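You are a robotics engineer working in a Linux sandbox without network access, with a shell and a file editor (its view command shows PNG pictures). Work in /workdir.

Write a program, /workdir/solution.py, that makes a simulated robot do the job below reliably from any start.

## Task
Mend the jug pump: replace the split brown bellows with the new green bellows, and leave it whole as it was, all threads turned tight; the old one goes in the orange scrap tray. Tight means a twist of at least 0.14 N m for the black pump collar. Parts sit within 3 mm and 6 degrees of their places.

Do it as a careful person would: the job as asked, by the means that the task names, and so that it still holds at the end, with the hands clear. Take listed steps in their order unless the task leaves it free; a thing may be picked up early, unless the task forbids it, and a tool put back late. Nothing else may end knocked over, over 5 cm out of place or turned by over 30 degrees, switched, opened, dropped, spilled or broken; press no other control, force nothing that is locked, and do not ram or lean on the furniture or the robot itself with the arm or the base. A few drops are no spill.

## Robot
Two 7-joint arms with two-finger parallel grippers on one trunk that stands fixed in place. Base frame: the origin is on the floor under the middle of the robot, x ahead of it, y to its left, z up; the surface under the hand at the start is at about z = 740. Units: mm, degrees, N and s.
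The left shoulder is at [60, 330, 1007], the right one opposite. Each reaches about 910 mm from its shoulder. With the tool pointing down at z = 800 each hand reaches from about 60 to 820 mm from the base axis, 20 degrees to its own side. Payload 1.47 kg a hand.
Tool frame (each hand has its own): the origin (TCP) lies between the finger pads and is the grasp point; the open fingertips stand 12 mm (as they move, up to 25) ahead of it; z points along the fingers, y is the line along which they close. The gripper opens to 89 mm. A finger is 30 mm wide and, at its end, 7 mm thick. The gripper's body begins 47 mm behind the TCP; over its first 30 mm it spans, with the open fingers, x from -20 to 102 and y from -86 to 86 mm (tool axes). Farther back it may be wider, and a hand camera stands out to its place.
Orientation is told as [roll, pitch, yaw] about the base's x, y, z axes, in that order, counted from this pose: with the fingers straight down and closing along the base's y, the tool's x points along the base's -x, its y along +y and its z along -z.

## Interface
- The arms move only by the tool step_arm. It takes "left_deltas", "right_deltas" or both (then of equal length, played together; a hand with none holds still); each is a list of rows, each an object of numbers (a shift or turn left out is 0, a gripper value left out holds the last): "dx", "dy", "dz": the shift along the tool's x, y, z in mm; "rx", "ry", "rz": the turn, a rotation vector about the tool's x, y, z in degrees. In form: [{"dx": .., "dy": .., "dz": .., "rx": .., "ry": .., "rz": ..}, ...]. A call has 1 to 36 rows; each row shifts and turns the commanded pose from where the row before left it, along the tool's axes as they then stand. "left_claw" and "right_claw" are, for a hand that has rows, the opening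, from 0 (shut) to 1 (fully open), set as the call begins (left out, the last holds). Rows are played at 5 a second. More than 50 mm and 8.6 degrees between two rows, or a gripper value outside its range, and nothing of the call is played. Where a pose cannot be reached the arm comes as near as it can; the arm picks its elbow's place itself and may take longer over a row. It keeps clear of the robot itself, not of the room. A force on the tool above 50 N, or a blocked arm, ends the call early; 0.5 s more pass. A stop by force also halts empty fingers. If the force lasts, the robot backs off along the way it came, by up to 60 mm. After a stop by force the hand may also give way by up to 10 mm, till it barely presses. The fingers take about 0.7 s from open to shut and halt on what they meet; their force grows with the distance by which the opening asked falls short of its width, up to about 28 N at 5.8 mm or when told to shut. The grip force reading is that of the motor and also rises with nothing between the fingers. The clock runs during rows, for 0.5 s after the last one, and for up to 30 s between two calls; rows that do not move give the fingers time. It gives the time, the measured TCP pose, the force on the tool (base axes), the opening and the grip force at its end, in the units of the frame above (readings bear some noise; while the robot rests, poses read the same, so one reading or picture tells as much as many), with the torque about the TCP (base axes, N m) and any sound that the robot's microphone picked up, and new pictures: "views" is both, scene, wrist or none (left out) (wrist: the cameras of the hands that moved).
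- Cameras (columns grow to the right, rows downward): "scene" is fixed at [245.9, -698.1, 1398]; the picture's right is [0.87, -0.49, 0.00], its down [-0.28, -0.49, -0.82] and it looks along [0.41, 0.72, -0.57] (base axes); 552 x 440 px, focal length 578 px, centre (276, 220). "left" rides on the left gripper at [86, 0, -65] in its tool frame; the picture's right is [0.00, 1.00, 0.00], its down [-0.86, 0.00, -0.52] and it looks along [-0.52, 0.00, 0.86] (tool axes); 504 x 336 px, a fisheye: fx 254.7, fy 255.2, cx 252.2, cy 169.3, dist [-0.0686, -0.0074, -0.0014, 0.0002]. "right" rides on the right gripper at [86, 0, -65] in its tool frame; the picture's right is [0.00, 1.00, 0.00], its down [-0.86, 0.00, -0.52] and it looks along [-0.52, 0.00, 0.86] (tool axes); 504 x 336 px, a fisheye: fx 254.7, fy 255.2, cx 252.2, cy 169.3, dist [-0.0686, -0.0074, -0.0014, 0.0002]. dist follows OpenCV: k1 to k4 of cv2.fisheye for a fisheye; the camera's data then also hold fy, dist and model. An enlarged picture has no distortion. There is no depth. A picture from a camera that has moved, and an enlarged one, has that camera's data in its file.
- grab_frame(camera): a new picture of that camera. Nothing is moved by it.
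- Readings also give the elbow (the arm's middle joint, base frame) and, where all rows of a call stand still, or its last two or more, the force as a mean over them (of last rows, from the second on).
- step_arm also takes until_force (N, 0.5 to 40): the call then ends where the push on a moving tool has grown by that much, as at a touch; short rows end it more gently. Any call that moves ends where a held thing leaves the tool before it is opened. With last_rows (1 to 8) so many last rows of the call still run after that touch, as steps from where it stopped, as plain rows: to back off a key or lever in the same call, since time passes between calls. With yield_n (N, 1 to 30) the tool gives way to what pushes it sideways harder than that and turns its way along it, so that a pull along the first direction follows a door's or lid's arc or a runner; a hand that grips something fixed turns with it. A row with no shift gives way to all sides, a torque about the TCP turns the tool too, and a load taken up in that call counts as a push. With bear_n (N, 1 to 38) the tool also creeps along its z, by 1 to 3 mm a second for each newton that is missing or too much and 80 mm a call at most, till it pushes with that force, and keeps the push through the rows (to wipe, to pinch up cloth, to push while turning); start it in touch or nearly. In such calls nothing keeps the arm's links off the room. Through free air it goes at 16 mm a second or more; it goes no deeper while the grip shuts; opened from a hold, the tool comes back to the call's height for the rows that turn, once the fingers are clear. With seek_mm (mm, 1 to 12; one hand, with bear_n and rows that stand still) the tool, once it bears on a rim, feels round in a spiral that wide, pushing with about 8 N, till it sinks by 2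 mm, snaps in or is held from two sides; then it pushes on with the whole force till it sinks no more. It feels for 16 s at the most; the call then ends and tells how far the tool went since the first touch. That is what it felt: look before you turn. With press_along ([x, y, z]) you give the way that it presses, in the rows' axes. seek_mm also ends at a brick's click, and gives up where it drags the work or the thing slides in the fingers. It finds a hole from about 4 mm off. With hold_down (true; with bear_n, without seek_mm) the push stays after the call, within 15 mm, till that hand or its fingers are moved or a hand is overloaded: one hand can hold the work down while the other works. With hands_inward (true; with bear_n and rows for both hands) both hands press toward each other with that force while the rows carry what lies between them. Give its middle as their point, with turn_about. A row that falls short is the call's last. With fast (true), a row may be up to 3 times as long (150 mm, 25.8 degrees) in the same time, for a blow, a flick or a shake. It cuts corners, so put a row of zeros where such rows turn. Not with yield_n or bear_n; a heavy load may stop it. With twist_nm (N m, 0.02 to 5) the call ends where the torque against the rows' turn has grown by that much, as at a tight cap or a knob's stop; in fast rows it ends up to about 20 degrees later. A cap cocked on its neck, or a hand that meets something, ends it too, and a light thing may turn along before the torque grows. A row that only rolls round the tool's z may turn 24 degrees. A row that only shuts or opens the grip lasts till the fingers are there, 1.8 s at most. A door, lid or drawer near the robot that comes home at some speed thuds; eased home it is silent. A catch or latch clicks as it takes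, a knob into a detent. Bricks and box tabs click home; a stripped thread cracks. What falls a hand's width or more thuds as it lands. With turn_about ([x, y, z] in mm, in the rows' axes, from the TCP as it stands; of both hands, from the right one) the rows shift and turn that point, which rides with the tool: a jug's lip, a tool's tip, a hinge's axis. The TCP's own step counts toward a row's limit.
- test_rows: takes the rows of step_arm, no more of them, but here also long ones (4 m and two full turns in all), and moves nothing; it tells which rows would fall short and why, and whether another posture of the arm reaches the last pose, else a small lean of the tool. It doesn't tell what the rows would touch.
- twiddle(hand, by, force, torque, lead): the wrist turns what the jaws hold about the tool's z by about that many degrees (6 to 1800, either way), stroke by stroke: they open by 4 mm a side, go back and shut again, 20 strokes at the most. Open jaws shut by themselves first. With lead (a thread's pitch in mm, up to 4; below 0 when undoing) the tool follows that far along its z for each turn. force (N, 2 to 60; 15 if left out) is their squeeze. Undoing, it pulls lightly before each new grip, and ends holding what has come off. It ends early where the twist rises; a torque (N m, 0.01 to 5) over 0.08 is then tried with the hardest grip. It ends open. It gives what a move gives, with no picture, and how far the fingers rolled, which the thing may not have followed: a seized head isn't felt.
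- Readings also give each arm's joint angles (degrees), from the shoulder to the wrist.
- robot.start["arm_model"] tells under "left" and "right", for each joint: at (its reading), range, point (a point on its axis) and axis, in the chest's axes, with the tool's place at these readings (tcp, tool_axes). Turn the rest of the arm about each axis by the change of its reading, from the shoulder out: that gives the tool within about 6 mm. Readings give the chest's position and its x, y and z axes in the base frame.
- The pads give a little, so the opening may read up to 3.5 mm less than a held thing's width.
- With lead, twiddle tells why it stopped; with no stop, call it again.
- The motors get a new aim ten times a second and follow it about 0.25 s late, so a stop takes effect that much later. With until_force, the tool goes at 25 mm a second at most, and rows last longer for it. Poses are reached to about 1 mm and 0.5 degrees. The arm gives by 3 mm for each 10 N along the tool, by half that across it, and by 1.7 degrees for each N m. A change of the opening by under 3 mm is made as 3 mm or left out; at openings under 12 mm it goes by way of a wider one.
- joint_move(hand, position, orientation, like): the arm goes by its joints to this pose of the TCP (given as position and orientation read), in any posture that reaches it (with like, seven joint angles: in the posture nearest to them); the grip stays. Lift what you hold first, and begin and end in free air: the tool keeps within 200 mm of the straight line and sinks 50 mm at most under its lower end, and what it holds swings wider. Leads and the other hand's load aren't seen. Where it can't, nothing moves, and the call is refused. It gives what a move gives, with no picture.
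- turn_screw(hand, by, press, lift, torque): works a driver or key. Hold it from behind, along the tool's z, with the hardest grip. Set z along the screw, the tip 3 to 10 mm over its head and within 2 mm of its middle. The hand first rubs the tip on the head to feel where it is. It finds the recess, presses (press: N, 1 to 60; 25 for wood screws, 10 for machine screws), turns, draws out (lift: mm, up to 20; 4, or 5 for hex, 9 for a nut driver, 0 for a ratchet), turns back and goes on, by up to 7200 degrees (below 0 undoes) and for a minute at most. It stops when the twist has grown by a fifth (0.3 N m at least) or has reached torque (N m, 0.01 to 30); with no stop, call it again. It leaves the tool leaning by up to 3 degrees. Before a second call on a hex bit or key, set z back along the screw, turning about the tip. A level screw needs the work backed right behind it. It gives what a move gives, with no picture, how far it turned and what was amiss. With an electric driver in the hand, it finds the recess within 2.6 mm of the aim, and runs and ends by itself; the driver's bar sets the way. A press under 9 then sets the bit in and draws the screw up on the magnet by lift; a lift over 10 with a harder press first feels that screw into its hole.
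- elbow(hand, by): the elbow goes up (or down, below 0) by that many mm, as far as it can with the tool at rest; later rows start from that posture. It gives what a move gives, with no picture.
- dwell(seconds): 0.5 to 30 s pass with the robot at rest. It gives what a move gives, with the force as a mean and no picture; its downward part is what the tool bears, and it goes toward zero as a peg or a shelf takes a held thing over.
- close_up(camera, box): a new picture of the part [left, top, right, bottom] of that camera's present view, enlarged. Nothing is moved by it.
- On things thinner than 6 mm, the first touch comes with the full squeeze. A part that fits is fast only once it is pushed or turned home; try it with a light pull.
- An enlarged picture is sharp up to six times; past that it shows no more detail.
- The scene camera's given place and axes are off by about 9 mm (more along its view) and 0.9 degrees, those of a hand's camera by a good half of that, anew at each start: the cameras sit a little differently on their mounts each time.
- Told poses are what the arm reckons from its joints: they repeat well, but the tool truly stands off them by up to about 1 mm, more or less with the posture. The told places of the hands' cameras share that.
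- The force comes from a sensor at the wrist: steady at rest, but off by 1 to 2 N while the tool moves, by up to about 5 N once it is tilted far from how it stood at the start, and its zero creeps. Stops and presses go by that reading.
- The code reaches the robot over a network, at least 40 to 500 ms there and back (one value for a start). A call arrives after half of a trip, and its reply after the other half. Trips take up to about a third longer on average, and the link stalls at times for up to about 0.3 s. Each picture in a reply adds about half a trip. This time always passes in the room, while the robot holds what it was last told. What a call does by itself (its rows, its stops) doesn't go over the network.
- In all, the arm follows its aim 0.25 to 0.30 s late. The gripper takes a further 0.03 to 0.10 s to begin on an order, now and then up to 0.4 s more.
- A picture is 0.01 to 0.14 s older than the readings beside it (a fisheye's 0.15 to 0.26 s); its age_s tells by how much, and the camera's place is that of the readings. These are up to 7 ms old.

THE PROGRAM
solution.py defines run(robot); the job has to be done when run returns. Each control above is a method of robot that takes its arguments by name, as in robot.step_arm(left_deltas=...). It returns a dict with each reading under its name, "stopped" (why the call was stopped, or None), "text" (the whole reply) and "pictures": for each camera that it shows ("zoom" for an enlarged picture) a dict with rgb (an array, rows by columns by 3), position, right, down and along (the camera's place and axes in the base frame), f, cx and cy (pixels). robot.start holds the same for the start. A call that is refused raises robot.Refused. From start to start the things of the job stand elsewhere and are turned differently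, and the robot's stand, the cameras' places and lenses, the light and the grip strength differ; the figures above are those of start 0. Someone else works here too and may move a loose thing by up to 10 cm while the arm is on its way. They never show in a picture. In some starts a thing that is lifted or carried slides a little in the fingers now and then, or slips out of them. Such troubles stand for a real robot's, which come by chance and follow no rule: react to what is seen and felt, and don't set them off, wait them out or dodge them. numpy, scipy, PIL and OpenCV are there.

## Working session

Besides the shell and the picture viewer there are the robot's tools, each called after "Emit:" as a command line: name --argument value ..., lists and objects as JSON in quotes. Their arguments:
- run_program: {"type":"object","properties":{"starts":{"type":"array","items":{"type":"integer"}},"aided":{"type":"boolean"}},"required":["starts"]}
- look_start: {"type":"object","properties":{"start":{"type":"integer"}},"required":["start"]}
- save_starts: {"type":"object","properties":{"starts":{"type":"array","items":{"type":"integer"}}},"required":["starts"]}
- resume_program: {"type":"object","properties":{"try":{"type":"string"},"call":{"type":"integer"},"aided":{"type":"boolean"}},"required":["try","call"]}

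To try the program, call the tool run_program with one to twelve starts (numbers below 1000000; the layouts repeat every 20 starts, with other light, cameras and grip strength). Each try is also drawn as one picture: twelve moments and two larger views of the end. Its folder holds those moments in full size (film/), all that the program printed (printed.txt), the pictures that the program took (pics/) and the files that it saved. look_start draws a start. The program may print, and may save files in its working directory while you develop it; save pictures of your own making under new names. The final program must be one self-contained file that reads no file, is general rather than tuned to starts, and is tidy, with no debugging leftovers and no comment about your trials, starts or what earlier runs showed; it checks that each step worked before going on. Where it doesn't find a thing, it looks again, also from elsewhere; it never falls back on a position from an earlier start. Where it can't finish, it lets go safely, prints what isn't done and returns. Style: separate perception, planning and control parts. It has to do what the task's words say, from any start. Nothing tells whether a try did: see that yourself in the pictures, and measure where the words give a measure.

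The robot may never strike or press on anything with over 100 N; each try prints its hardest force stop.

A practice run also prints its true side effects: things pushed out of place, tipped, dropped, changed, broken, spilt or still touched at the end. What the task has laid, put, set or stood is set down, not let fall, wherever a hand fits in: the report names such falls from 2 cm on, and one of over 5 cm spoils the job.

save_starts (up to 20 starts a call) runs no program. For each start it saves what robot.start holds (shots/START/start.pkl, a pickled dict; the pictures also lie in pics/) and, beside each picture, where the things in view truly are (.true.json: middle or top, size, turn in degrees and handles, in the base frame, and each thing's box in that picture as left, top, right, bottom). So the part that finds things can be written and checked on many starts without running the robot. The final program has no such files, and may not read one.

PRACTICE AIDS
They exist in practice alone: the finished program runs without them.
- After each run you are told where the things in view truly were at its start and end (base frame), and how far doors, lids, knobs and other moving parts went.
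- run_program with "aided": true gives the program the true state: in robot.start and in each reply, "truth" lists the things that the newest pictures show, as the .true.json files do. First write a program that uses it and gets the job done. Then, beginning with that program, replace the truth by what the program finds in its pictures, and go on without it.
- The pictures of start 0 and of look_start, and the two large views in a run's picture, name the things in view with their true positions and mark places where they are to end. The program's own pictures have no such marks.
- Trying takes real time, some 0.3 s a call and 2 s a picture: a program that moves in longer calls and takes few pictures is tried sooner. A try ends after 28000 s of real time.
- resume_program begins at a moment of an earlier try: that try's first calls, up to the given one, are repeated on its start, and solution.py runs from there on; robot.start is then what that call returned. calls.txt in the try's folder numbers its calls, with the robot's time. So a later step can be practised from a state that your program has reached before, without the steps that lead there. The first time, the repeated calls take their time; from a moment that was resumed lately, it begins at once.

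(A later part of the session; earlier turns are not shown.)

```bash
cd /workdir/dev; cat src/00_head.py; cat src/20_perception.py
```

```text
"""Mend the jug pump: swap its split bellows for the new one and screw it shut again.

One hand holds the pump's body while the other unscrews the collar. The collar and
the head are laid on the board, the old bellows goes in the tray, the new one in the
pump, and the head and the collar go back. Lengths are in mm, angles in degrees.

The file has four parts: geometry, perception, planning and control.
"""
import contextlib
import copy
import itertools
import warnings
from dataclasses import dataclass, field
from typing import NamedTuple

import cv2
import numpy as np
from scipy.optimize import least_squares
from scipy.spatial.transform import Rotation

# ======================================================================================
# Geometry, and what is known of the things
# ======================================================================================

UP = np.array([0.0, 0.0, 1.0])
TOOL_DOWN = np.diag([-1.0, 1.0, -1.0])


def heading(angle):
    return np.array([np.cos(np.radians(angle)), np.sin(np.radians(angle)), 0.0])


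def bearing(vector):
    return float(np.degrees(np.arctan2(vector[1], vector[0])))


def wrap(angle):
    return (angle + 180.0) % 360.0 - 180.0


def unit(vector):
    return vector / np.maximum(np.linalg.norm(vector, axis=-1, keepdims=True), 1e-9)


def at_height(point, z):
    return np.array([point[0], point[1], z], float)


def apart(a, b):
    """The distance between two points as seen from above."""
    return float(np.hypot(a[0] - b[0], a[1] - b[1]))


def spin(vector):
    """The matrix of a rotation vector."""
    return Rotation.from_rotvec(vector, degrees=True).as_matrix()


def spin_of(matrix):
    return Rotation.from_matrix(matrix).as_rotvec(degrees=True)


class Pose(NamedTuple):
    """A tool pose whose fingers close along a level line.

    At no lean the fingers point down and the camera stands out toward `side`; a lean
    of 90 makes them point toward `side`, with the camera on top.
    """
    point: np.ndarray
    side: float
    lean: float = 0.0

    @property
    def axes(self):
        cos, sin = np.cos(np.radians(self.lean)), np.sin(np.radians(self.lean))
        x, z = heading(self.side) * cos + UP * sin, heading(self.side) * sin - UP * cos
        return np.column_stack([x, np.cross(z, x), z])

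    @property
    def leans(self):
        return abs(self.lean) > 15

    def is_near(self, other, within):
        turn = abs(self.side - other.side) + abs(self.lean - other.lean)
        return apart(self.point, other.point) < within and turn < 10

    def shifted(self, by):
        return self._replace(point=self.point + by)

    def raised_to(self, z):
        return self._replace(point=at_height(self.point, z))

    def toward(self, other, share):
        return Pose(*(a + (b - a) * share for a, b in zip(self, other)))


def fingertip_lead(opening):
    """How far the fingertips stand ahead of the TCP."""
    return float(np.interp(opening, (0, 38, 57, 76, 89), (25, 24, 21.5, 17, 12)))


class Part(NamedTuple):
    """A round part of the pump."""
    name: str
    colour: str
    profile: tuple      # (height, radius) pairs of its outline, from the foot up
    width: float        # where the fingers take it
    grip: float         # the TCP's height over its foot when they do
    seat: float         # its foot's height over the pump's foot when it is fitted

    @property
    def height(self):
        return self.profile[-1][0]

    @property
    def radius(self):
        return max(radius for _, radius in self.profile)


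FOLDS = tuple((6 + 3.55 * count, 14.5 if count % 2 else 19) for count in range(13))
BELLOWS_PROFILE = ((0, 17.5), (1.5, 19), *FOLDS, (62.5, 19), (64, 17))
COLLAR = Part("collar", "black", ((0, 28.7), (20, 28.7)), 57.5, 23.5, 103)
HEAD = Part("head", "blue", ((0, 24.3), (3, 24.3), (3.01, 22.5), (33, 22.5), (38, 19)), 45, 30, 115)
OLD = Part("old bellows", "brown", BELLOWS_PROFILE, 38, 66.5, 75)
NEW = Part("new bellows", "green", BELLOWS_PROFILE, 38, 66.5, 75)
PARTS = (COLLAR, HEAD, OLD, NEW)     # as they sit on the pump, from the outside in

BODY_HEIGHT, BODY_WIDTH, BODY_RADIUS = 115.0, 56.0, 34.0
SPOUT_REACH, SPOUT_HEIGHT = 86.0, 82.0
THREAD_PITCH, THREAD_LENGTH = 3.0, 6.0
TRAY_SIZE, TRAY_FLOOR = np.array([100.0, 120.0, 30.0]), 4.0
BOARD_SIZE = np.array([280.0, 440.0, 8.0])
TABLE_Z = 740.0
BOARD_Z = TABLE_Z + BOARD_SIZE[2]


class Placed(NamedTuple):
    """Where a round part is: the middle of its foot, and its axis from foot to top."""
    foot: np.ndarray
    axis: np.ndarray = UP

    @property
    def tilt(self):
        return float(np.degrees(np.arccos(np.clip(self.axis[2], -1.0, 1.0))))

    @property
    def stands(self):
        return self.tilt < 25

    @property
    def lies(self):
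        return abs(self.tilt - 90) < 45

    def middle(self, part):
        return self.foot + self.axis * part.height / 2

    def top(self, part):
        half = abs(self.axis[2]) * part.height / 2 + np.hypot(*self.axis[:2]) * part.radius
        return self.middle(part)[2] + half

    def within(self, pose):
        """The same, in the axes of a tool at this pose."""
        return Placed((self.foot - pose.point) @ pose.axes, self.axis @ pose.axes)

    def carried(self, pose):
        """From the axes of a tool at this pose back into the base's."""
        return Placed(pose.point + pose.axes @ self.foot, pose.axes @ self.axis)

    def balls(self, part):
        """The part's bulk as balls (x, y, z, radius)."""
        end = min(part.radius / 2, part.height / 2)
        return np.array([(*(self.foot + self.axis * along), part.radius + 1)
                         for along in np.linspace(end, part.height - end, 4)])


class Flat(NamedTuple):
    """Where a level thing is: the middle of its foot, and the way that it faces."""
    foot: np.ndarray
    facing: float

    @property
    def axes(self):
        return np.column_stack([heading(self.facing), heading(self.facing + 90), UP])

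    def local(self, points):
        return (points - self.foot) @ self.axes


@dataclass
class Layout:
    """What is believed to be where. The pump faces the way of its spout."""
    board: Flat = None
    tray: Flat = None
    pump: Flat = None
    fitted: dict = field(default_factory=dict)      # part: its foot's height over the pump's
    loose: dict = field(default_factory=dict)       # part: where it is placed
    tight: bool = True                              # whether the collar is screwed home

    def seat(self, part):
        return self.pump.foot + UP * self.fitted.get(part, part.seat)

    def whereabouts(self, part):
        return self.loose.get(part) or Placed(self.seat(part))

    @property
    def outermost(self):
        """The part that has to come off the pump first, if any is on it."""
        return next((part for part in PARTS if part in self.fitted), None)

    @property
    def pump_top(self):
        tops = [seat + part.height for part, seat in self.fitted.items()]
        return self.pump.foot[2] + max([BODY_HEIGHT, *tops])

    def balls(self, but):
        """The bulk of the pump and of all the loose parts but one, as balls (x, y, z, radius)."""
        heights = np.linspace(self.pump.foot[2] + 15, self.pump_top - 15, 7)
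        return np.vstack([(*at_height(self.pump.foot, z), BODY_RADIUS - 3) for z in heights]
                         + [placed.balls(part) for part, placed in self.loose.items() if part is not but])

    def neighbours(self, part):
        """The parts on the board that are close to a part."""
        middle = self.whereabouts(part).middle(part)
        return [other for other, placed in self.loose.items()
                if other is not part and self.place_of(other) == "board" and apart(placed.middle(other), middle) < 90]

    def forget(self, part):
        self.fitted.pop(part, None)
        self.loose.pop(part, None)

    def place_of(self, part):
        """Whether a part is on the "pump", in the "tray" or on the "board"; None if it isn't known."""
        if part in self.loose:
            return "tray" if self.ground(self.loose[part].middle(part)) > BOARD_Z else "board"
        return "pump" if part in self.fitted else None

    def ground(self, point):
        """The height of whatever a thing at this place would stand on."""
        for flat, size, z in ((self.tray, TRAY_SIZE, BOARD_Z + TRAY_FLOOR),
                              (self.board, BOARD_SIZE, BOARD_Z)):
            if flat and np.all(np.abs(flat.local(point)[:2]) < size[:2] / 2):
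                return z
        return TABLE_Z

    def on_ground(self, point):
        return at_height(point, self.ground(point))


class Setback(Exception):
    """Something went otherwise than planned, and the step has to be begun anew."""


class Unfinished(Exception):
    """The job can't be brought to its end."""


# ======================================================================================
# Perception
# ======================================================================================

COLOURS = {     # ranges of hue, saturation and value, once the colour cast is taken out
    "blue": ((203, 240), (0.40, 1.0), (0.08, 9.0)),
    "green": ((95, 152), (0.25, 1.0), (0.10, 9.0)),
    "teal": ((157, 195), (0.20, 0.7), (0.15, 9.0)),
    "orange": ((8, 28), (0.52, 1.0), (0.25, 9.0)),
    "brown": ((28, 50), (0.33, 0.8), (0.12, 9.0)),
    "black": ((0, 360), (0.0, 0.24), (0.0, 0.45)),
    "white": ((0, 360), (0.0, 0.19), (0.36, 9.0)),
}
BODY_PROFILE = ((0, 34), (35, 34), (47, 28), (102, 27.7), (102.01, 24.3), (BODY_HEIGHT, 24.3))
COLLAR_LIP = 24.6   # the radius halfway between the collar's bore and the lip at its top
STRAY = 135.0       # how far from its last place a thing is looked for in passing
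NEAR = 330.0        # how far from the camera a part is still followed in passing


def colour_mask(rgb, colour):
    hsv = cv2.cvtColor(np.ascontiguousarray(rgb, np.float32), cv2.COLOR_RGB2HSV)
    dark = 0.32 if colour == "black" else 0.2       # under it, saturation is mostly noise and reflection
    hsv[..., 1] *= np.minimum(hsv[..., 2] / dark, 1.0)
    inside = np.ones(hsv.shape[:2], bool)
    for channel, (low, high) in enumerate(COLOURS[colour]):
        inside &= (hsv[..., channel] >= low) & (hsv[..., channel] <= high)
    return inside


def colour_gains(rgb):
    """Gains that make the greys of a picture neutral and equally bright in any light."""
    pixels = rgb.reshape(-1, 3).astype(float)
    top = pixels.max(axis=1)
    grey = pixels[(top > 70) & (top < 250) & (top - pixels.min(axis=1) < 0.25 * top)]
    return 0.62 / np.median(grey, axis=0) if len(grey) > 500 else np.full(3, 1 / 255)


class View:
    """A hand camera's picture.

    The mount (a shift and a turn in tool axes) corrects the camera's told pose; the
    blockers are balls that stand for whatever may be in the way.
    """

    def __init__(self, picture, tool_axes, mount, gains, blockers):
        self.picture, self.tool_axes, self.mount, self.blockers = picture, tool_axes, mount, blockers
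        self.focal = np.array([picture["f"], picture["fy"]])
        self.centre = np.array([picture["cx"], picture["cy"]])
        self.dist = picture["dist"]
        self.told_axes = np.column_stack([picture["right"], picture["down"], picture["along"]])
        self.rgb = cv2.GaussianBlur((picture["rgb"] * gains).astype(np.float32), (0, 0), 0.7)
        self.size = np.array(self.rgb.shape[1::-1])

    def blocked_by(self, balls):
        view = copy.copy(self)
        view.blockers = np.vstack([self.blockers, balls])
        return view

    def frame(self, mount=None):
        mount = self.mount if mount is None else mount
        return (self.picture["position"] + self.tool_axes @ mount[:3],
                spin(self.tool_axes @ mount[3:]) @ self.told_axes)

    @property
    def position(self):
        return self.frame()[0]

    def bend(self, angle):
        return angle * np.polyval([*self.dist[::-1], 1.0], angle ** 2)

    def project(self, points, mount=None):
        position, axes = self.frame(mount)
        local = (np.atleast_2d(points) - position) @ axes
        angle = np.arctan2(np.linalg.norm(local[:, :2], axis=1), local[:, 2])
        return self.centre + self.focal * unit(local[:, :2]) * self.bend(np.minimum(angle, 1.5))[:, None]

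    def on_level(self, pixels, z):
        """The points at a height that these pixels show."""
        flat = (np.atleast_2d(pixels) - self.centre) / self.focal
        angles = np.linspace(0, 1.5, 300)
        angle = np.interp(np.linalg.norm(flat, axis=1), self.bend(angles), angles)
        position, axes = self.frame()
        rays = np.c_[unit(flat) * np.sin(angle)[:, None], np.cos(angle)] @ axes.T
        return position + rays * ((z - position[2]) / np.minimum(rays[:, 2], -0.05))[:, None]

    def scale(self, point):
        """Pixels to a mm at a point."""
        return self.focal[0] / np.linalg.norm(point - self.position)

    def shows(self, points):
        """Whether the points are in the picture, with no blocker before them."""
        pixels, eye = self.project(points), self.position
        inside = np.all((pixels > 5) & (pixels < self.size - 6), axis=1)
        inside &= np.linalg.norm(pixels - self.centre, axis=1) < 0.96 * self.centre[0]
        lines, centres = np.atleast_2d(points) - eye, self.blockers[:, :3] - eye
        along = np.clip(unit(lines) @ centres.T, 0, np.linalg.norm(lines, axis=1)[:, None])
        gaps = np.linalg.norm(unit(lines)[:, None] * along[..., None] - centres, axis=2)
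        return inside & np.all(gaps > self.blockers[:, 3], axis=1)

    def sample(self, pixels):
        pixels = pixels.astype(np.float32)
        return cv2.remap(self.rgb, pixels[..., 0], pixels[..., 1], cv2.INTER_LINEAR,
                         borderMode=cv2.BORDER_REPLICATE)

    def blobs(self, colour, least=25):
        """The outlines of the patches of a colour, the largest first."""
        mask = cv2.morphologyEx(colour_mask(self.rgb, colour).astype(np.uint8), cv2.MORPH_OPEN, np.ones((2, 2)))
        outlines = cv2.findContours(mask, cv2.RETR_EXTERNAL, cv2.CHAIN_APPROX_NONE)[0]
        outlines = sorted((o for o in outlines if cv2.contourArea(o) >= least), key=cv2.contourArea)
        return [outline[:, 0].astype(np.float32) for outline in outlines[::-1]]


class Solid(NamedTuple):
    """A solid of revolution round the z axis; with no colour it only hides others."""
    profile: np.ndarray
    colour: str = None

    def rim(self, eye):
        """Points of its outline as seen from the eye, with the outline's tangents and normals."""
        profile = np.vstack([(self.profile[0, 0], 0), self.profile, (self.profile[-1, 0], 0)])
        edges = np.diff(profile, axis=0)
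        normals = unit(np.c_[-edges[:, 1], edges[:, 0]])     # as (along the axis, outward)
        around = np.linspace(0, 2 * np.pi, 72, endpoint=False)
        radial = np.c_[np.cos(around), np.sin(around), np.zeros(len(around))]
        found = []
        for (height, radius), before, after in zip(self.profile, normals, normals[1:]):
< truncated lines 383-394 >
...ge(1.25, edge[0], 2.5) / edge[0]])
        return np.vstack(found)

    def crossed(self, points, eye, reach):
        """Whether the lines of sight to the points pass through it, within a reach about them."""
        line = points[:, None] + unit(eye - points)[:, None] * np.arange(*reach, 1.5)[:, None]
        radius = np.interp(line[..., 2], *self.profile.T, left=0, right=0)
        return np.any(np.hypot(line[..., 0], line[..., 1]) < radius - 0.3, axis=1)


def solid_of(part, lift=0.0, seen=True):
    return Solid(np.array(part.profile, float) + (lift, 0), part.colour if seen else None)


def pump_solids(fitted, seen):
    """The pump with the parts that are fitted; `seen` tells whose outlines count."""
    body = Solid(np.array(BODY_PROFILE, float), "white" if "body" in seen else None)
    return [body] + [solid_of(part, seat, part in seen) for part, seat in fitted.items()]


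def axes_along(axis):
    across = unit(np.cross(axis, (1.0, 0, 0) if abs(axis[0]) < 0.8 else (0, 1.0, 0)))
    return np.column_stack([across, np.cross(axis, across), axis])


def find_edges(view, solids, foot, axes, reach, hidden=None):
    """Matches the solids' outline with the picture's colour edges, within a reach in mm.

    Gives the outline's points (in the solids' axes), their normals in the picture, the
    edges' pixels, and how many points were looked for.
    """
    eye = (view.position - foot) @ axes
    matches, tried = [np.zeros((0, 7))], 0
    for solid in (solid for solid in solids if solid.colour):
        rim = solid.rim(eye)
        for other in solids:
            behind = -120 if other.colour == solid.colour else 0
            rim = rim[~other.crossed(rim[:, :3], eye, (behind, 150))]
        points = rim[:, :3] @ axes.T + foot
        keep = view.shows(points) & (True if hidden is None else ~hidden(points))
        rim, points = rim[keep], points[keep]
        if not len(rim):
            continue
        pixels = view.project(points)
        normals = unit(view.project(points + rim[:, 3:6] @ axes.T) - pixels)[:, ::-1] * (1, -1)
        outward = view.project(points + rim[:, 6:] @ axes.T) - pixels
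        normals *= np.sign(np.sum(normals * outward, axis=1))[:, None]
        offset, found = edge_offsets(view, solid.colour, pixels, normals, reach * view.scale(points.mean(axis=0)))
        matches.append(np.c_[rim[:, :3], normals, pixels + normals * offset[:, None]][found])
        tried += len(rim)
    matches = np.vstack(matches)
    return matches[:, :3], matches[:, 3:5], matches[:, 5:], tried


def edge_offsets(view, colour, pixels, normals, reach):
    """How far along each normal the colour ends, and whether it does within the reach."""
    reach = max(reach, 2.0)
    steps = np.arange(-np.ceil(reach) - 7, np.ceil(reach) + 7.1, 0.5)
    strips = view.sample(pixels[:, None] + normals[:, None] * steps[:, None])
    inside = colour_mask(strips, colour).astype(np.float32)
    contrast = cv2.filter2D(inside, -1, np.array([[1.0] * 5 + [0] + [-1.0] * 5]) / 5)
    merit = np.where((contrast > 0.7) & (np.abs(steps) <= reach + 1), contrast - np.abs(steps) / (4 * reach), -9)
    rough = merit.argmax(axis=1)
    slope = np.linalg.norm(np.gradient(strips, axis=1), axis=2)
    slope = np.where(np.abs(steps - steps[rough][:, None]) <= 3, slope, 0)
    weight = np.maximum(slope - 0.6 * slope.max(axis=1, keepdims=True), 1e-9 * slope)
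    offset = weight @ steps / np.maximum(weight.sum(axis=1), 1e-12)
    return offset, (merit.max(axis=1) > -9) & (slope.max(axis=1) > 0.008)


class Fit(NamedTuple):
    placed: Placed
    support: float      # the share of the outline that lies on a matching edge
    mount: np.ndarray


MOUNT_SLACK = np.array([4.0, 4.0, 4.0, 0.5, 0.5, 0.5])
STANDING, UPSIDE_DOWN, LYING = (50, 50, 0.05, 0.02, 0.02, 0.02), (50, 50, 0.5, 3, 3, 0.02), (50, 50, 2, 3, 3, 50)


def fit_outline(views, solids, guess, slack=STANDING, reaches=(12, 6, 3, 1.5), slack_axes=np.eye(3),
                hidden=None, calibrate=False):
    """Moves solids from a guess till their outline lies on the edges in the views.

    The slack tells how far they may be expected to shift and turn. With `calibrate`,
    the camera's mount is found as well.
    """
    start = axes_along(guess.axis)
    middle = UP * np.vstack([solid.profile for solid in solids if solid.colour])[:, 0].mean()
    slack = np.r_[slack, MOUNT_SLACK] if calibrate else np.array(slack, float)
    state = np.r_[np.zeros(6), views[0].mount] if calibrate else np.zeros(6)

    def unpack(values):
        axes = spin(slack_axes @ values[3:6]) @ start
        foot = guess.foot + slack_axes @ values[:3] + (start - axes) @ middle
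        return foot, axes, values[6:] if calibrate else views[0].mount

    def misses(values):
        foot, axes, mount = unpack(values)
        return np.concatenate([
            np.sum((view.project(points @ axes.T + foot, mount) - edges) * normals, axis=1) / view.scale(foot + axes @ middle)
            for view, (points, normals, edges, _) in zip(views, matches)])

    def residuals(values, spread):
        miss = misses(values) / spread
        return np.r_[np.sign(miss) * np.sqrt(np.log1p(miss ** 2)) * spread / 0.6, values / slack]

    for reach in reaches:
        foot, axes, mount = unpack(state)
        for view in views:
            view.mount = mount
        matches = [find_edges(view, solids, foot, axes, reach, hidden) for view in views]
        if sum(len(match[0]) for match in matches) < 12:
            return Fit(guess, 0.0, mount)
        state = least_squares(residuals, state, x_scale=slack, max_nfev=15, args=(reach / 4,)).x
    foot, axes, mount = unpack(state)
    close = max(1.1, 0.9 / min(view.scale(foot) for view in views))
    support = np.sum(np.abs(misses(state)) < close) / max(sum(match[3] for match in matches), 40)
    return Fit(Placed(foot, axes[:, 2]), float(support), mount)


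def flat_from(points, size, z):
    """The rectangle of a known size round these points, facing ahead; None if they don't fit."""
    middle, sides, angle = cv2.minAreaRect(points[:, :2].astype(np.float32))
    if np.any(np.abs(np.sort(sides) - size[:2]) > 0.22 * size[:2]):
        return None
    facing = angle if sides[0] < sides[1] else angle + 90
    return Flat(at_height(middle, z), (facing + 90) % 180 - 90)


def find_board(views):
    points = [view.on_level(outline, BOARD_Z) for view in views for outline in view.blobs("teal", 600)]
    for chosen in [points] + [[one] for one in points] if points else []:
        board = flat_from(np.vstack(chosen), BOARD_SIZE, TABLE_Z)
        if board:
            return board
    return None


def in_work_area(board, point):
    x, y, _ = board.local(point)
    return -BOARD_SIZE[0] / 2 - 120 < x < BOARD_SIZE[0] / 2 + 100 and abs(y) < BOARD_SIZE[1] / 2 + 200


def find_tray(view, board):
    for outline in view.blobs("orange", 300):
        tray = flat_from(view.on_level(outline, BOARD_Z + TRAY_SIZE[2] - 4), TRAY_SIZE, BOARD_Z)
        if tray and in_work_area(board, tray.foot):
            return tray
    return None


def blob_places(view, colour, height, area, board):
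    """Where patches of a colour and of about this area lie at a height, and their long ways."""
    whole = [outline for outline in view.blobs(colour) if np.all((outline > 1) & (outline < view.size - 2))]
    for outline in whole[:8]:
        hull = cv2.convexHull(view.on_level(outline, BOARD_Z + height)[:, :2].astype(np.float32))
        moments = cv2.moments(hull)
        if 0.35 * area < moments["m00"] < 3.5 * area:
            point = np.array([moments["m10"], moments["m01"], 0.0]) / moments["m00"]
            if in_work_area(board, point):
                yield point, np.degrees(np.arctan2(2 * moments["mu11"], moments["mu20"] - moments["mu02"]) / 2)


def best_of(fits, least):
    best = max(fits, key=lambda fit: fit.support, default=None)
    return best.placed if best and best.support > least else None


def fit_pump(views, foot, fitted, reaches=(12, 6, 3, 1.5), calibrate=False):
    """Of the fitted parts, only those that the collar centres count toward the fit."""
    solids = pump_solids(fitted, ("body", COLLAR, HEAD) if COLLAR in fitted else ("body",))
    return fit_outline(views, solids, Placed(foot), reaches=reaches, calibrate=calibrate)


def find_pump(view, layout):
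    """The pump's foot: at or near its last place, or anywhere if it has none yet; or None."""
    last, top = layout.pump and layout.pump.foot, layout.outermost
    fits = [] if last is None else [fit_pump([view], layout.on_ground(last), layout.fitted)]
    if not best_of(fits, 0.6):
        marks = [("white", 60, 7000)] + ([(top.colour, top.seat + top.height - 14, 1700)] if top else [])
        fits += [fit_pump([view], layout.on_ground(point), layout.fitted, (24, 12, 6, 3, 1.5))
                 for mark in marks for point, _ in blob_places(view, *mark, layout.board)]
    placed = best_of((fit for fit in fits if in_work_area(layout.board, fit.placed.foot)
                      and (last is None or apart(fit.placed.foot, last) < STRAY)), 0.42)
    return placed and layout.on_ground(placed.foot)


def find_fitted(view, part, layout):
    """A part on the pump, or None if it isn't seen there. The collar's height is measured too."""
    solids = pump_solids({part: part.seat, **layout.fitted}, (part,))
    slack = (1, 1, 6) if part is COLLAR else (3, 3, 0.02)
    fit = fit_outline([view], solids, Placed(layout.pump.foot), (*slack, 0.02, 0.02, 0.02), (6, 3, 1.5))
    if fit.support < 0.36 or apart(fit.placed.foot, layout.pump.foot) > 7:
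        return None
    return Placed(fit.placed.foot + layout.seat(part) - layout.pump.foot)


def find_spout(views, foot, fitted):
    """The way that the spout points, and how clearly it is seen."""
    ways = np.arange(0.0, 360.0, 2.0)
    line = np.array([(40, 0, 70), (48, 0, 72), (56, 0, 74), (64, 0, 76), (72, 0, 77)], float)
    nozzle = np.array([(SPOUT_REACH, 0, 55)], float)
    turns = spin(ways[:, None] * UP)
    total = np.zeros(len(ways))
    for view in views:
        def share(points, colour):
            points = np.einsum("wij,pj->wpi", turns, points).reshape(-1, 3)
            pixels = view.project(points + foot)
            seen = view.shows(points + foot)
            for solid in pump_solids(fitted, ()):
                seen &= ~solid.crossed(points, view.position - foot, (0, 200))
            match = colour_mask(view.sample(pixels[None]), colour)[0]
            return (match & seen).reshape(len(ways), -1).mean(axis=1)
        beside = np.minimum(share(line + (0, 13, 0), "white"), share(line - (0, 13, 0), "white"))
        total += share(line, "white") - beside + share(nozzle, "blue")
    total = sum(np.roll(total, shift) for shift in range(-3, 4)) / 7
    return wrap(ways[total.argmax()]), float(total.max())


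def fit_loose(view, part, point, axis, layout):
    """Fits a part that rests on the ground about at a point, on end or lying as the axis says."""
    on_end = abs(axis[2]) > 0.5
    axis = UP * np.sign(axis[2]) if on_end else heading(bearing(axis))
    middle = layout.on_ground(point) + UP * (part.height / 2 if on_end else part.radius)
    guess = Placed(middle - axis * part.height / 2, axis)
    fit = fit_outline([view], [solid_of(part)], guess, LYING if not on_end else STANDING if axis[2] > 0 else UPSIDE_DOWN)
    middle = fit.placed.middle(part)
    possible = in_work_area(layout.board, middle) and apart(middle, layout.pump.foot) > BODY_RADIUS + 8
    return fit if possible else fit._replace(support=0.0)


def part_blobs(view, part, layout, height):
    return blob_places(view, part.colour, height, 2 * part.radius * max(part.height, 40), layout.board)


def follow_part(view, part, layout):
    """A loose part that stands or lies as before, at or near its last place; or None."""
    view, axis, last = view.blocked_by(layout.balls(but=part)), layout.loose[part].axis, layout.loose[part].middle(part)
    if np.linalg.norm(last - view.position) > NEAR:
        return None
    fits = [fit_loose(view, part, last, axis, layout)]
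    if not best_of(fits, 0.6):
        fits += [doubted(fit_loose(view, part, point, axis, layout))
                 for point, _ in part_blobs(view, part, layout, last[2] - BOARD_Z) if apart(point, last) < STRAY]
    return best_of(fits, 0.5)


def doubted(fit):
    return fit._replace(support=fit.support - 0.1)


def find_part(view, part, layout):
    """A loose part anywhere in a view, whichever way it stands or lies; or None."""
    view = view.blocked_by(layout.balls(but=part))
    points = [point for point, _ in part_blobs(view, part, layout, part.height / 2)]
    fits = [fit_loose(view, part, point, UP, layout) for point in points]
    if not best_of(fits, 0.88):
        fits += [doubted(fit_loose(view, part, point, -UP, layout)) for point in points if part is HEAD]
        fits += [doubted(fit_loose(view, part, point, heading(way), layout))
                 for point, spread in part_blobs(view, part, layout, part.radius)
                 for way in spread + np.arange(0, 360, 45)]
    placed = best_of(fits, 0.45)
    if part is COLLAR and placed and placed.stands and lip_is_down(view, placed.foot):
        return Placed(placed.foot + UP * part.height, -UP)
    return placed


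def lip_is_down(view, foot):
    """Whether a collar shows its lip at the foot of its bore, and so is upside down."""
    radii, far = np.arange(19, 28.5, 0.25), bearing(foot - view.position)
    strips = np.array([view.project(foot + heading(far + turn) * radii[:, None]) for turn in range(-30, 31, 5)])
    change = np.linalg.norm(np.gradient(view.sample(strips).mean(axis=0), axis=0), axis=1)
    return radii[change.argmax()] < COLLAR_LIP


def find_held(view, part, pose, believed):
    """A part between the fingers, which let it slide and rock only along their faces.

    It is taken to sit as believed, unless its outline clearly says otherwise.
    """
    def by_fingers(points):
        local, eye = (points - pose.point) @ pose.axes, (view.position - pose.point) @ pose.axes
        on_pad = eye + (local - eye) * (part.width / 2 / np.maximum(np.abs(local[:, 1:2]), 1e-6))
        return (on_pad[:, 0] > -24) & (on_pad[:, 2] < fingertip_lead(part.width) + 4)

    def fit(slack, reaches):
        return fit_outline([view], [solid_of(part)], believed.carried(pose), slack, reaches, pose.axes, by_fingers)

    view = copy.copy(view)
    view.blockers = view.blockers[:0]
    kept = fit((0.3, 1, 0.3, 0.02, 0.3, 0.02), (3, 1.5))
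    slid = fit((0.3, 1, 8, 0.02, 1, 0.02), (8, 5, 3, 1.5))
    rocked = fit((4, 1, 8, 0.02, 5, 0.02), (12, 8, 5, 3, 1.5))
    placed = (best_of([rocked], max(kept.support + 0.3, slid.support + 0.3, 0.85))
              or best_of([slid], max(kept.support + 0.14, 0.45)))
    if not placed:
        return believed
    found = placed.within(pose)
    return found._replace(foot=found.foot * (1, 0, 1))
```

```bash
cd /workdir/dev; cat src/30_planning.py
```

```text
# ======================================================================================
# Planning
# ======================================================================================

FULL_OPENING = 89.0
HOLD_HEIGHT, HOLD_LEAN, HOLD_SETBACK = 64.0, 86.0, 4.0
HOLD_STANDOFF, HOLD_LOOKOUT, HOLD_ENTRY = 35.0, 200.0, 330.0
SWING_Z = 1000.0
ARMS_GAP = 65.0         # the robot lets its arms come no nearer to each other
STROKE = 90.0
FINGER_PLAY = 24.0      # how much wider than a part the fingers open round it
HOVER = 25.0            # how far over a thing the fingers or their load wait
LOWEST_GRIP = 31.0      # how far over the ground the TCP has to stay at any lean
BODY_GAP = 6.0          # and how far over it the rest of the hand
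MOST_LEAN, MOST_LEAN_BACK = 68.0, 40.0
HAND_BODY = np.array([
    (0, -28, -72, 26), (0, 0, -72, 26), (0, 28, -72, 26), (0, -18, -105, 34), (0, 18, -105, 34),
    (0, 0, -150, 42), (0, 0, -200, 45), (0, 0, -245, 48),
    (-42, 0, -88, 16), (-42, 0, -106, 16), (60, 0, -103, 10), (93, 0, -78, 21)], float)


def finger_balls(point, axes, opening):
    gap, lead = opening / 2, fingertip_lead(opening)
    finger = [(x, gap + 5, z, 6) for x in (-9, 0, 9) for z in (lead - 6, lead - 20, lead - 34)]
    finger += [(0, gap + 18, lead - 45, 13), (0, gap + 28, -48, 13)]
    balls = np.vstack([finger, np.array(finger) * (1, -1, 1, 1)])
    return np.c_[balls[:, :3] @ axes.T + point, balls[:, 3]]


def body_balls(point, axes):
    return np.c_[HAND_BODY[:, :3] @ axes.T + point, HAND_BODY[:, 3]]


def hand_balls(point, axes, opening):
    """A hand's bulk as balls (x, y, z, radius)."""
    return np.vstack([finger_balls(point, axes, opening), body_balls(point, axes)])


def lowest(balls):
    return float((balls[:, 2] - balls[:, 3]).min())


class Arm:
    """One arm's kinematics and bulk."""

    HOLDING_POSTURE = (17, 58, 52, 138, -136, 123, 152)     # the hand level, its camera on top

    def __init__(self, start, name):
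        model = start["arm_model"][name]
        chest, origin = np.array(start["chest axes"]).T, np.array(start["chest position"])
        self.name = name
        self.mirror = 1.0 if name == "left" else -1.0
        self.zero = np.array(model["at"])
        self.low, self.high = np.array(model["range"]).T
        self.pivots = np.array(model["point"]) @ chest.T + origin
        self.axes = unit(np.array(model["axis"]) @ chest.T)
        self.tcp = chest @ model["tcp"] + origin
        self.tool = chest @ np.array(model["tool_axes"]).T
        self.shoulder = self.pivots[0]
        self.rest = Pose(at_height(self.shoulder + heading(10 * self.mirror) * 330, 1070), 10 * self.mirror)

    def forward(self, joints):
        """The TCP, the tool's axes, and a point and the axis of each joint."""
        turns = spin(self.axes * (joints - self.zero)[:, None])
        turn, shift, pivots, axes = np.eye(3), np.zeros(3), [], []
        for pivot, axis, own in zip(self.pivots, self.axes, turns):
            pivots.append(turn @ pivot + shift)
            axes.append(turn @ axis)
            shift = shift + turn @ (pivot - own @ pivot)
            turn = turn @ own
        return turn @ self.tcp + shift, turn @ self.tool, np.array(pivots), np.array(axes)

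    def lifted(self, joints, z):
        """The nearest posture with the TCP at least at a height."""
        for _ in range(15):
            point, _, pivots, axes = self.forward(joints)
            slope = np.radians(np.cross(axes, point - pivots)[:, 2])
            joints = joints + slope * np.clip(z - point[2], 0, 20) / (slope @ slope)
        return np.clip(joints, self.low, self.high)

    def inverse(self, pose, seed):
        """Joint angles near the seed, and away from their ends, for a pose; or None."""
        joints, wanted = np.array(seed, float), pose.axes
        middle, half = (self.high + self.low) / 2, (self.high - self.low) / 2
        for count in range(40):
            point, axes, pivots, joint_axes = self.forward(joints)
            error = np.r_[(pose.point - point) / 300, np.radians(spin_of(wanted @ axes.T))]
            if count > 5 and np.abs(error).max() < 1e-3:
                return joints
            jacobian = np.r_[np.cross(joint_axes, point - pivots).T / 300, joint_axes.T]
            solver = jacobian.T @ np.linalg.inv(jacobian @ jacobian.T + 1e-4 * np.eye(6))
            step = solver @ error
            if count < 5:
                step -= (np.eye(7) - solver @ jacobian) @ (0.3 * ((joints - middle) / half) ** 5)
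            step *= min(1.0, 0.4 / max(np.abs(step).max(), 1e-9))
            joints = np.clip(joints + np.degrees(step), self.low, self.high)
        return None

    def slack(self, joints):
        return float(np.minimum(joints - self.low, self.high - joints).min())

    def outward(self, point):
        return bearing(point - self.shoulder)

    def within_reach(self, point):
        """The nearest point at that height which the hand reaches easily, with its fingers down."""
        span = 0.94 * np.linalg.norm(np.diff(self.pivots[[0, 3, 4]], axis=0), axis=1).sum()
        wrist = (self.tcp - self.pivots[4]) @ self.tool
        reach = np.sqrt(span ** 2 - (point[2] + wrist[2] - self.shoulder[2]) ** 2) + np.hypot(*wrist[:2])
        return point - heading(self.outward(point)) * max(0.0, apart(point, self.shoulder) - reach)

    def overhead(self, pose):
        """The pose over another from which the arm can swing clear of everything on the table."""
        high = pose.raised_to(max(pose.point[2], SWING_Z))
        return high if pose.leans else high._replace(point=self.within_reach(high.point))

    def swing(self, start, end):
        """The postures that lead from one to another in small steps, high over the table."""
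        steps = np.linspace(start, end, int(np.abs(end - start).max() / 25) + 2)
        return [*(self.lifted(joints, SWING_Z) for joints in steps[1:-1]), end]

    def wound(self, pose):
        """The same pose, with its side counted as the wrist has to turn to get there."""
        outward = self.outward(pose.point)
        return pose._replace(side=outward + wrap(pose.side - outward))

    def posture(self, pose):
        """The elbow-up posture for a pose with the fingers more or less down; or None."""
        outward = self.outward(pose.point)
        return self.inverse(pose, (-self.mirror * outward, 15, 0, 100, 0, 75,
                                   self.mirror * (pose.side - outward)))

    def column_balls(self):
        return np.array([(*at_height(self.shoulder, z), 65.0) for z in (790, 860, 930, 1000)])

    def balls(self, joints, opening):
        """The hand's balls, and those of the links between shoulder and hand."""
        point, axes, pivots, joint_axes = self.forward(joints)
        shoulder, elbow, wrist = pivots[0], pivots[3], pivots[4]
        bend = wrist + joint_axes[4] * ((elbow - wrist) @ joint_axes[4])
        links = np.vstack([np.linspace(shoulder, elbow, 6)[1:], np.linspace(bend, wrist, 8)])
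        return hand_balls(point, axes, opening), np.c_[links, np.full(len(links), 52.0)]

    def bulk(self, joints, opening):
        return np.vstack([*self.balls(joints, opening), self.column_balls()])


def rod_gap(balls, foot, axis, radius, length):
    along = (balls[:, :3] - foot) @ axis
    across = np.linalg.norm(balls[:, :3] - foot - along[:, None] * axis, axis=1)
    return block_gap(balls, np.c_[across - radius, np.abs(along - length / 2) - length / 2])


def box_gap(balls, middle, axes, size):
    return block_gap(balls, np.abs((balls[:, :3] - middle) @ axes) - size / 2)


def tray_gap(balls, tray):
    beyond = np.abs(tray.local(balls[:, :3]) - UP * TRAY_SIZE[2] / 2) - TRAY_SIZE / 2
    return block_gap(balls, np.c_[np.abs(beyond[:, :2].max(axis=1) + 3) - 3, beyond[:, 2]])


def block_gap(balls, beyond):
    """The least gap of the balls to a solid, from how far they lie beyond its faces."""
    distance = np.linalg.norm(np.maximum(beyond, 0), axis=1) + np.minimum(beyond.max(axis=1), 0)
    return float((distance - balls[:, 3]).min())


def balls_gap(a, b):
    distance = np.linalg.norm(a[:, None, :3] - b[None, :, :3], axis=2)
    return float((distance - a[:, None, 3] - b[None, :, 3]).min())


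def grip_pose(part, placed, side, lean):
    """The pose that takes a part, with the fingertips clear of the ground, also once it is turned over."""
    if placed.stands:
        z = max(placed.foot[2] + part.grip, BOARD_Z + COLLAR.grip - 1)
        return Pose(at_height(placed.foot, z + abs(lean) / 8), side, lean)
    high, wide = (part.radius, part.height / 2) if placed.lies else (part.height / 2, part.radius)
    back = -heading(side) * np.sign(lean) * (LOWEST_GRIP - wide)
    return Pose(placed.middle(part) + UP * (LOWEST_GRIP - high) + back, side, lean)


def resting_pose(part, held, spot, side):
    """The pose that sets a held part down on a spot: upright if the hand can lean so, else lying, else as it is."""
    upright = float(np.degrees(np.arctan2(held.axis[0], -held.axis[2])))
    for lean in (upright, upright - np.sign(upright) * 90, 0.0):
        pose = Pose(spot, side, max(lean, -MOST_LEAN_BACK))
        placed = held.carried(pose)
        middle = placed.middle(part)
        pose = pose.shifted(spot - middle + UP * (placed.top(part) - middle[2]))
        if pose.lean - 12 < lean < MOST_LEAN and lowest(body_balls(pose.point, pose.axes)) > spot[2] + BODY_GAP:
            break
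    return pose


def sits_well(part, held):
    """Whether a part is held from above, as it has to be for the pump or the tray."""
    return held.tilt > 168 and np.linalg.norm(held.foot - (0, 0, part.grip)) < 9


def moves_left(layout):
    """The parts that still have to be moved and where to, in their order."""
    unopened = OLD in layout.fitted
    moves = [(part, "board") for part in (COLLAR, HEAD) if unopened and part in layout.fitted]
    moves += [(OLD, "tray")] * (layout.place_of(OLD) != "tray")
    return moves + [(part, "pump") for part in (NEW, HEAD, COLLAR) if unopened or part not in layout.fitted]


class Choice(NamedTuple):
    """A pose and how good it is, in mm of room; with no pose, none will do."""
    score: float = -np.inf
    pose: Pose = None


class Hold(NamedTuple):
    """A way for one hand to hold the pump from the side."""
    holder: str
    side: float
    high: np.ndarray    # the posture above it, from which the hand comes down


class Planner:
    """Chooses hands, wrist turns and places so that the arms keep clear of everything."""

    ROOMY = 30.0
    LEAFLET_LEAN, LEAFLET_SIZE = 25.0, np.array([200.0, 900.0, 310.0])

    def __init__(self, arms, layout):
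        self.arms, self.layout = arms, layout
        self.barred = []        # the hands and the poses that they have failed to get to

    def other(self, name):
        return "right" if name == "left" else "left"

    # ---- room ----

    def room(self, balls, ignore=()):
        """The least gap between these balls and the things on the table."""
        layout, gaps = self.layout, [np.inf]
        if layout.board:
            gaps.append(self.leaflet_gap(balls))
        if layout.tray:
            gaps.append(tray_gap(balls, layout.tray))
        if layout.pump and "pump" not in ignore:
            pump, spout = layout.pump, np.array([SPOUT_REACH + 8, 16, SPOUT_HEIGHT])
            gaps.append(rod_gap(balls, pump.foot, UP, BODY_RADIUS - 3, layout.pump_top - pump.foot[2]))
            gaps.append(box_gap(balls, pump.foot + pump.axes @ (spout * (0.5, 0, 0.5)), pump.axes, spout))
        for part, placed in layout.loose.items():
            if part not in ignore:
                gaps.append(rod_gap(balls, placed.foot, placed.axis, part.radius, part.height))
        return min(gaps)

    def leaflet_gap(self, balls):
        """The leaflet leans back somewhere behind the board, and behind all the loose parts."""
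        board = self.layout.board
        fronts = [board.local(placed.middle(part))[0] + 35 for part, placed in self.layout.loose.items()]
        edge = board.foot + board.axes[:, 0] * (max([BOARD_SIZE[0] / 2, *fronts]) + 15)
        axes = board.axes @ spin((0, self.LEAFLET_LEAN, 0))
        return box_gap(balls, edge + axes @ (self.LEAFLET_SIZE * (0.5, 0, 0.5)), axes, self.LEAFLET_SIZE)

    def resting_balls(self, name):
        arm = self.arms[name]
        return arm.bulk(arm.posture(arm.rest), FULL_OPENING)

    def arm_room(self, name, joints, opening, others, ignore=()):
        """The least gap of an arm in a posture: to things, the table, itself and the other arm."""
        arm = self.arms[name]
        hand, links = arm.balls(joints, opening)
        both = np.vstack([hand, links])
        if lowest(both[len(hand) - len(HAND_BODY):]) < BOARD_Z + BODY_GAP - 0.5:
            return -np.inf
        return min(self.room(both, ignore),
                   balls_gap(both, others) - 10,
                   balls_gap(np.vstack([hand, links[-3:]]), arm.column_balls()) - 10)

    def pose_room(self, name, pose, opening, others, ignore=()):
        """As arm_room, for a pose; far below zero where the elbow or the wrist would be near straight."""
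        arm = self.arms[name]
        joints = arm.posture(pose)
        if joints is None or arm.slack(joints) < 12 or joints[3] < 35 or joints[5] < 20:
            return -np.inf
        return self.arm_room(name, joints, opening, others, ignore)

    # ---- hands that work from above ----

    def best_pose(self, name, poses, opening, others, ignore=(), near=None):
        """Of some poses, the earlier ones preferred, the one with the most room."""
        best = Choice()
        for rank, pose in enumerate(poses):
            cost = rank / 6 + 10 * (abs(pose.lean - poses[0].lean) > 1)
            cost += 0 if near is None else abs(pose.side - near) / 40
            if any(hand == name and pose.is_near(goal, 50) for hand, goal in self.barred):
                continue
            room = min(self.room(hand_balls(pose.point, pose.axes, opening), ignore), self.ROOMY)
            shunned = others + (0, 0, 0, ARMS_GAP - 15) if pose.leans else others
            for lift in (0, 100, SWING_Z - pose.point[2]) if pose.leans else (0, 100):
                if room > -3 and room - cost > best.score:
                    room = min(room, self.pose_room(name, pose.shifted(UP * lift), opening, shunned, ignore))
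            if room > -3 and room - cost > best.score:
                best = Choice(room - cost, pose)
        return best

    def sides(self, name, point):
        """The sides to which a hand can turn at a point."""
        return self.arms[name].outward(point) + np.array(sorted(range(-140, 141, 20), key=abs))

    def grasp(self, name, part, placed, others, ignore):
        """The best pose from which to take a part.

        One that has fallen over is taken at a lean, so that leaning the other way turns it up.
        """
        sides = self.sides(name, placed.foot)
        if placed.stands:
            ways = [(side, lean) for lean in (0, 20, -20, 40) for side in sides]
        elif placed.lies:
            ways = [(bearing(placed.axis) + turn, lean) for turn, lean in ((180, 50), (0, -35), (180, 62))]
        else:
            ways = [(side, 50) for side in sides]
        poses = [self.arms[name].wound(grip_pose(part, placed, *way)) for way in ways]
        return self.best_pose(name, poses, part.width + FINGER_PLAY, others, ignore)

    def shifting_grasp(self, name, part, placed, others):
        """The best pose from which to take a lying part just as it lies."""
        poses = [self.arms[name].wound(grip_pose(part, placed, bearing(placed.axis) + turn, lean))
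                 for lean in (0, 20, -20, 45) for turn in (0, 180)]
        return self.best_pose(name, poses, part.width + FINGER_PLAY, others, (part,))

    def across(self, name, part, placed, others):
        """The best pose from which to see a fallen part from the side."""
        point = placed.middle(part) + UP * 85
        poses = [self.arms[name].wound(Pose(point + UP * lift, bearing(placed.axis) + turn))
                 for lift in (0, 50) for turn in (90, -90, 60, -60, 120, -120)]
        return self.best_pose(name, poses, FULL_OPENING, others)

    def release(self, name, part, held, spot, others, ignore, near=None):
        """The best pose that sets a held part down on a spot.

        One that can't be stood up yet is laid, if it may be, so that it can be from there.
        """
        poses = [resting_pose(part, held, spot, side) for side in self.sides(name, spot)]
        choice = self.best_pose(name, poses, part.width + FINGER_PLAY, others, ignore, near)
        if not (choice.pose and held.carried(choice.pose).lies):
            return choice
        poses = [pose for pose in poses if self.grasp(name, part, held.carried(pose), others, ignore).score > 12]
        handy = self.best_pose(name, poses, part.width + FINGER_PLAY, others, ignore, near)
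        return handy if handy.pose else choice._replace(score=choice.score - 50)

    def fetch(self, name, part, place, others):
        """The best pose from which to take a part, rated also for setting it down at a place.

        One that lies where it can't be turned up is taken as it lies.
        """
        placed = self.layout.whereabouts(part)
        choice = self.grasp(name, part, placed, others, (part, self.layout.place_of(part)))
        if placed.lies and choice.score < 3:
            shifting = self.shifting_grasp(name, part, placed, others)
            return shifting._replace(score=shifting.score - 50) if shifting.score > choice.score else choice
        held = choice.pose and placed.within(choice.pose)
        if held and place != "board" and sits_well(part, held):
            release = self.release(name, part, held, self.fixed_spot(part, place), others, (part, place))
            return choice._replace(score=min(choice.score, release.score))
        return choice

    def route(self, start, goal, bulk_at, others):
        """Up, across and down to a goal, as low as leaves room for the bulk at each pose."""
        if start.is_near(goal, 15):
            return [goal]
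        ways = []
        for z in np.arange(min(start.point[2], goal.point[2], SWING_Z), SWING_Z + 60, 15):
            ends = [pose.raised_to(max(z, pose.point[2])) for pose in (start, goal)]
            bulk = np.vstack([bulk_at(ends[0].toward(ends[1], share)) for share in np.linspace(0, 1, 30)])
            room = min(self.room(bulk), balls_gap(bulk, others), lowest(bulk) - BOARD_Z)
            ways.append((room - z / 100, [*ends, goal]))
            if room > 15:
                return ways[-1][1]
        return max(ways, key=lambda way: way[0])[1]

    def fixed_spot(self, part, place):
        """The spot that a part is to stand on in the tray or on the pump."""
        if place == "tray":
            return self.layout.tray.foot + UP * TRAY_FLOOR
        return self.layout.pump.foot + UP * (part.seat + (THREAD_LENGTH if part is COLLAR else 0))

    def free_spot(self, name, part, held, others, start):
        """A spot on the board where a part can be set down and taken up again."""
        board, spots = self.layout.board, []
        inner = BOARD_SIZE[:2] / 2 - part.radius - 15
        for x in np.linspace(-inner[0], inner[0], 9):
            for y in np.linspace(-inner[1], inner[1], 15):
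                spot = at_height(board.foot + board.axes @ (x, y, 0), BOARD_Z)
                gap = self.room(np.array([(*(spot + UP * 15), part.radius)]), (part,))
                behind = apart(spot, self.layout.pump.foot - heading(self.layout.pump.facing) * 110)
                reach = apart(spot, self.arms[name].shoulder)
                score = min(gap, 70) - max(0, 130 - behind) - max(0, reach - 560) / 2 - apart(spot, start) / 12
                if gap > 18 and self.layout.ground(spot) == BOARD_Z:
                    spots.append((score, spot))
        best = (-np.inf, None)
        for score, spot in sorted(spots, key=lambda entry: -entry[0])[:40]:
            if score < best[0]:
                break
            room = self.release(name, part, held, spot, others, (part,)).score
            best = max(best, (score - 4 * max(0, self.ROOMY - 5 - room), spot), key=lambda entry: entry[0])
        if best[1] is None:
            raise Setback(f"there is no room to set the {part.name} down")
        return best[1]

    # ---- the hand that holds the pump ----

    def hold_pose(self, side, setback=HOLD_SETBACK, height=HOLD_HEIGHT):
        return Pose(at_height(self.layout.pump.foot, BOARD_Z + height) - heading(side) * setback, side, HOLD_LEAN)

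    def swing_in(self, name, high):
        """The postures on the way from an arm's rest to a high holding posture."""
        arm = self.arms[name]
        rest = arm.posture(arm.rest._replace(side=arm.rest.side + arm.mirror * np.clip(high[6], -140, 140)))
        return [rest, *arm.swing(rest, high)]

    def rated_holds(self, reach):
        """The scores and the holds that there is room for, so many degrees either side of the spout's way."""
        for name in self.arms:
            others = self.resting_balls(self.other(name))
            for off_spout in range(-reach, reach + 1, 9):
                score, hold = self.rate_hold(name, self.layout.pump.facing + off_spout, others)
                if hold:
                    yield score - abs(off_spout) / 10, hold

    def holds(self):
        """The ways to hold the pump from behind its spout, the best first."""
        def merit(rated):
            return rated[0] - max(0, abs(rated[1].side - self.layout.pump.facing) - 36)

        return [hold for _, hold in sorted(self.rated_holds(45), key=merit, reverse=True)]

    def handy_turn(self):
        """The turn of the pump after which it can be held best, with room for the spout's sweep."""
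        pump = self.layout.pump
        for _, hold in sorted(self.rated_holds(135), key=lambda rated: -rated[0]):
            off_spout = hold.side - pump.facing
            turn = off_spout - np.clip(off_spout, -18, 18)
            sweep = [(*(pump.foot + heading(pump.facing + way) * reach + UP * (SPOUT_HEIGHT - 20)), 15)
                     for way in np.linspace(0, turn, 20) for reach in (SPOUT_REACH - 30, SPOUT_REACH)]
            if self.room(np.array(sweep), ("pump",)) > 0:
                return turn
        return 0.0

    def rate_hold(self, name, side, others):
        """The score of a hold from a side, and the hold; or None for it, if the arms have no room."""
        arm, worker, postures = self.arms[name], self.other(name), []
        for pose in [self.hold_pose(side)] + [self.hold_pose(side, HOLD_STANDOFF, height)
                                              for height in (HOLD_HEIGHT, HOLD_LOOKOUT, HOLD_ENTRY)]:
            postures.append(arm.inverse(pose, postures[-1] if postures else arm.HOLDING_POSTURE))
            if postures[-1] is None:
                return 0.0, None
        slack = min(arm.slack(joints) for joints in postures)
        room = min(self.arm_room(name, joints, FULL_OPENING, others, ("pump",)) for joints in postures)
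        arms_gap = min(balls_gap(np.vstack(arm.balls(joints, FULL_OPENING)), others) for joints in postures)
        elbow = arm.forward(postures[0])[2][3]
        if slack < 5 or room < 0 or arms_gap < ARMS_GAP or elbow[2] < arm.shoulder[2]:
            return 0.0, None
        swing = min(self.arm_room(name, joints, FULL_OPENING, others)
                    for joints in self.swing_in(name, postures[-1]))
        links = np.vstack([arm.balls(postures[0], BODY_WIDTH)[1], arm.column_balls()])
        top = self.arms[worker].wound(Pose(self.layout.seat(COLLAR) + UP * COLLAR.grip, side))
        work = min(self.pose_room(worker, top._replace(side=top.side + turn).shifted(UP * lift),
                                  FULL_OPENING, links, ("pump",))
                   for turn in (-STROKE / 2, STROKE / 2) for lift in (0, 100))
        score = min(room, 25) + min(slack, 18) * 1.5 + (min(swing, 40) + min(work, 40) + min(arms_gap, 120)) / 2
        return score, Hold(name, side, postures[-1]) if min(swing, work) >= 0 else None
```

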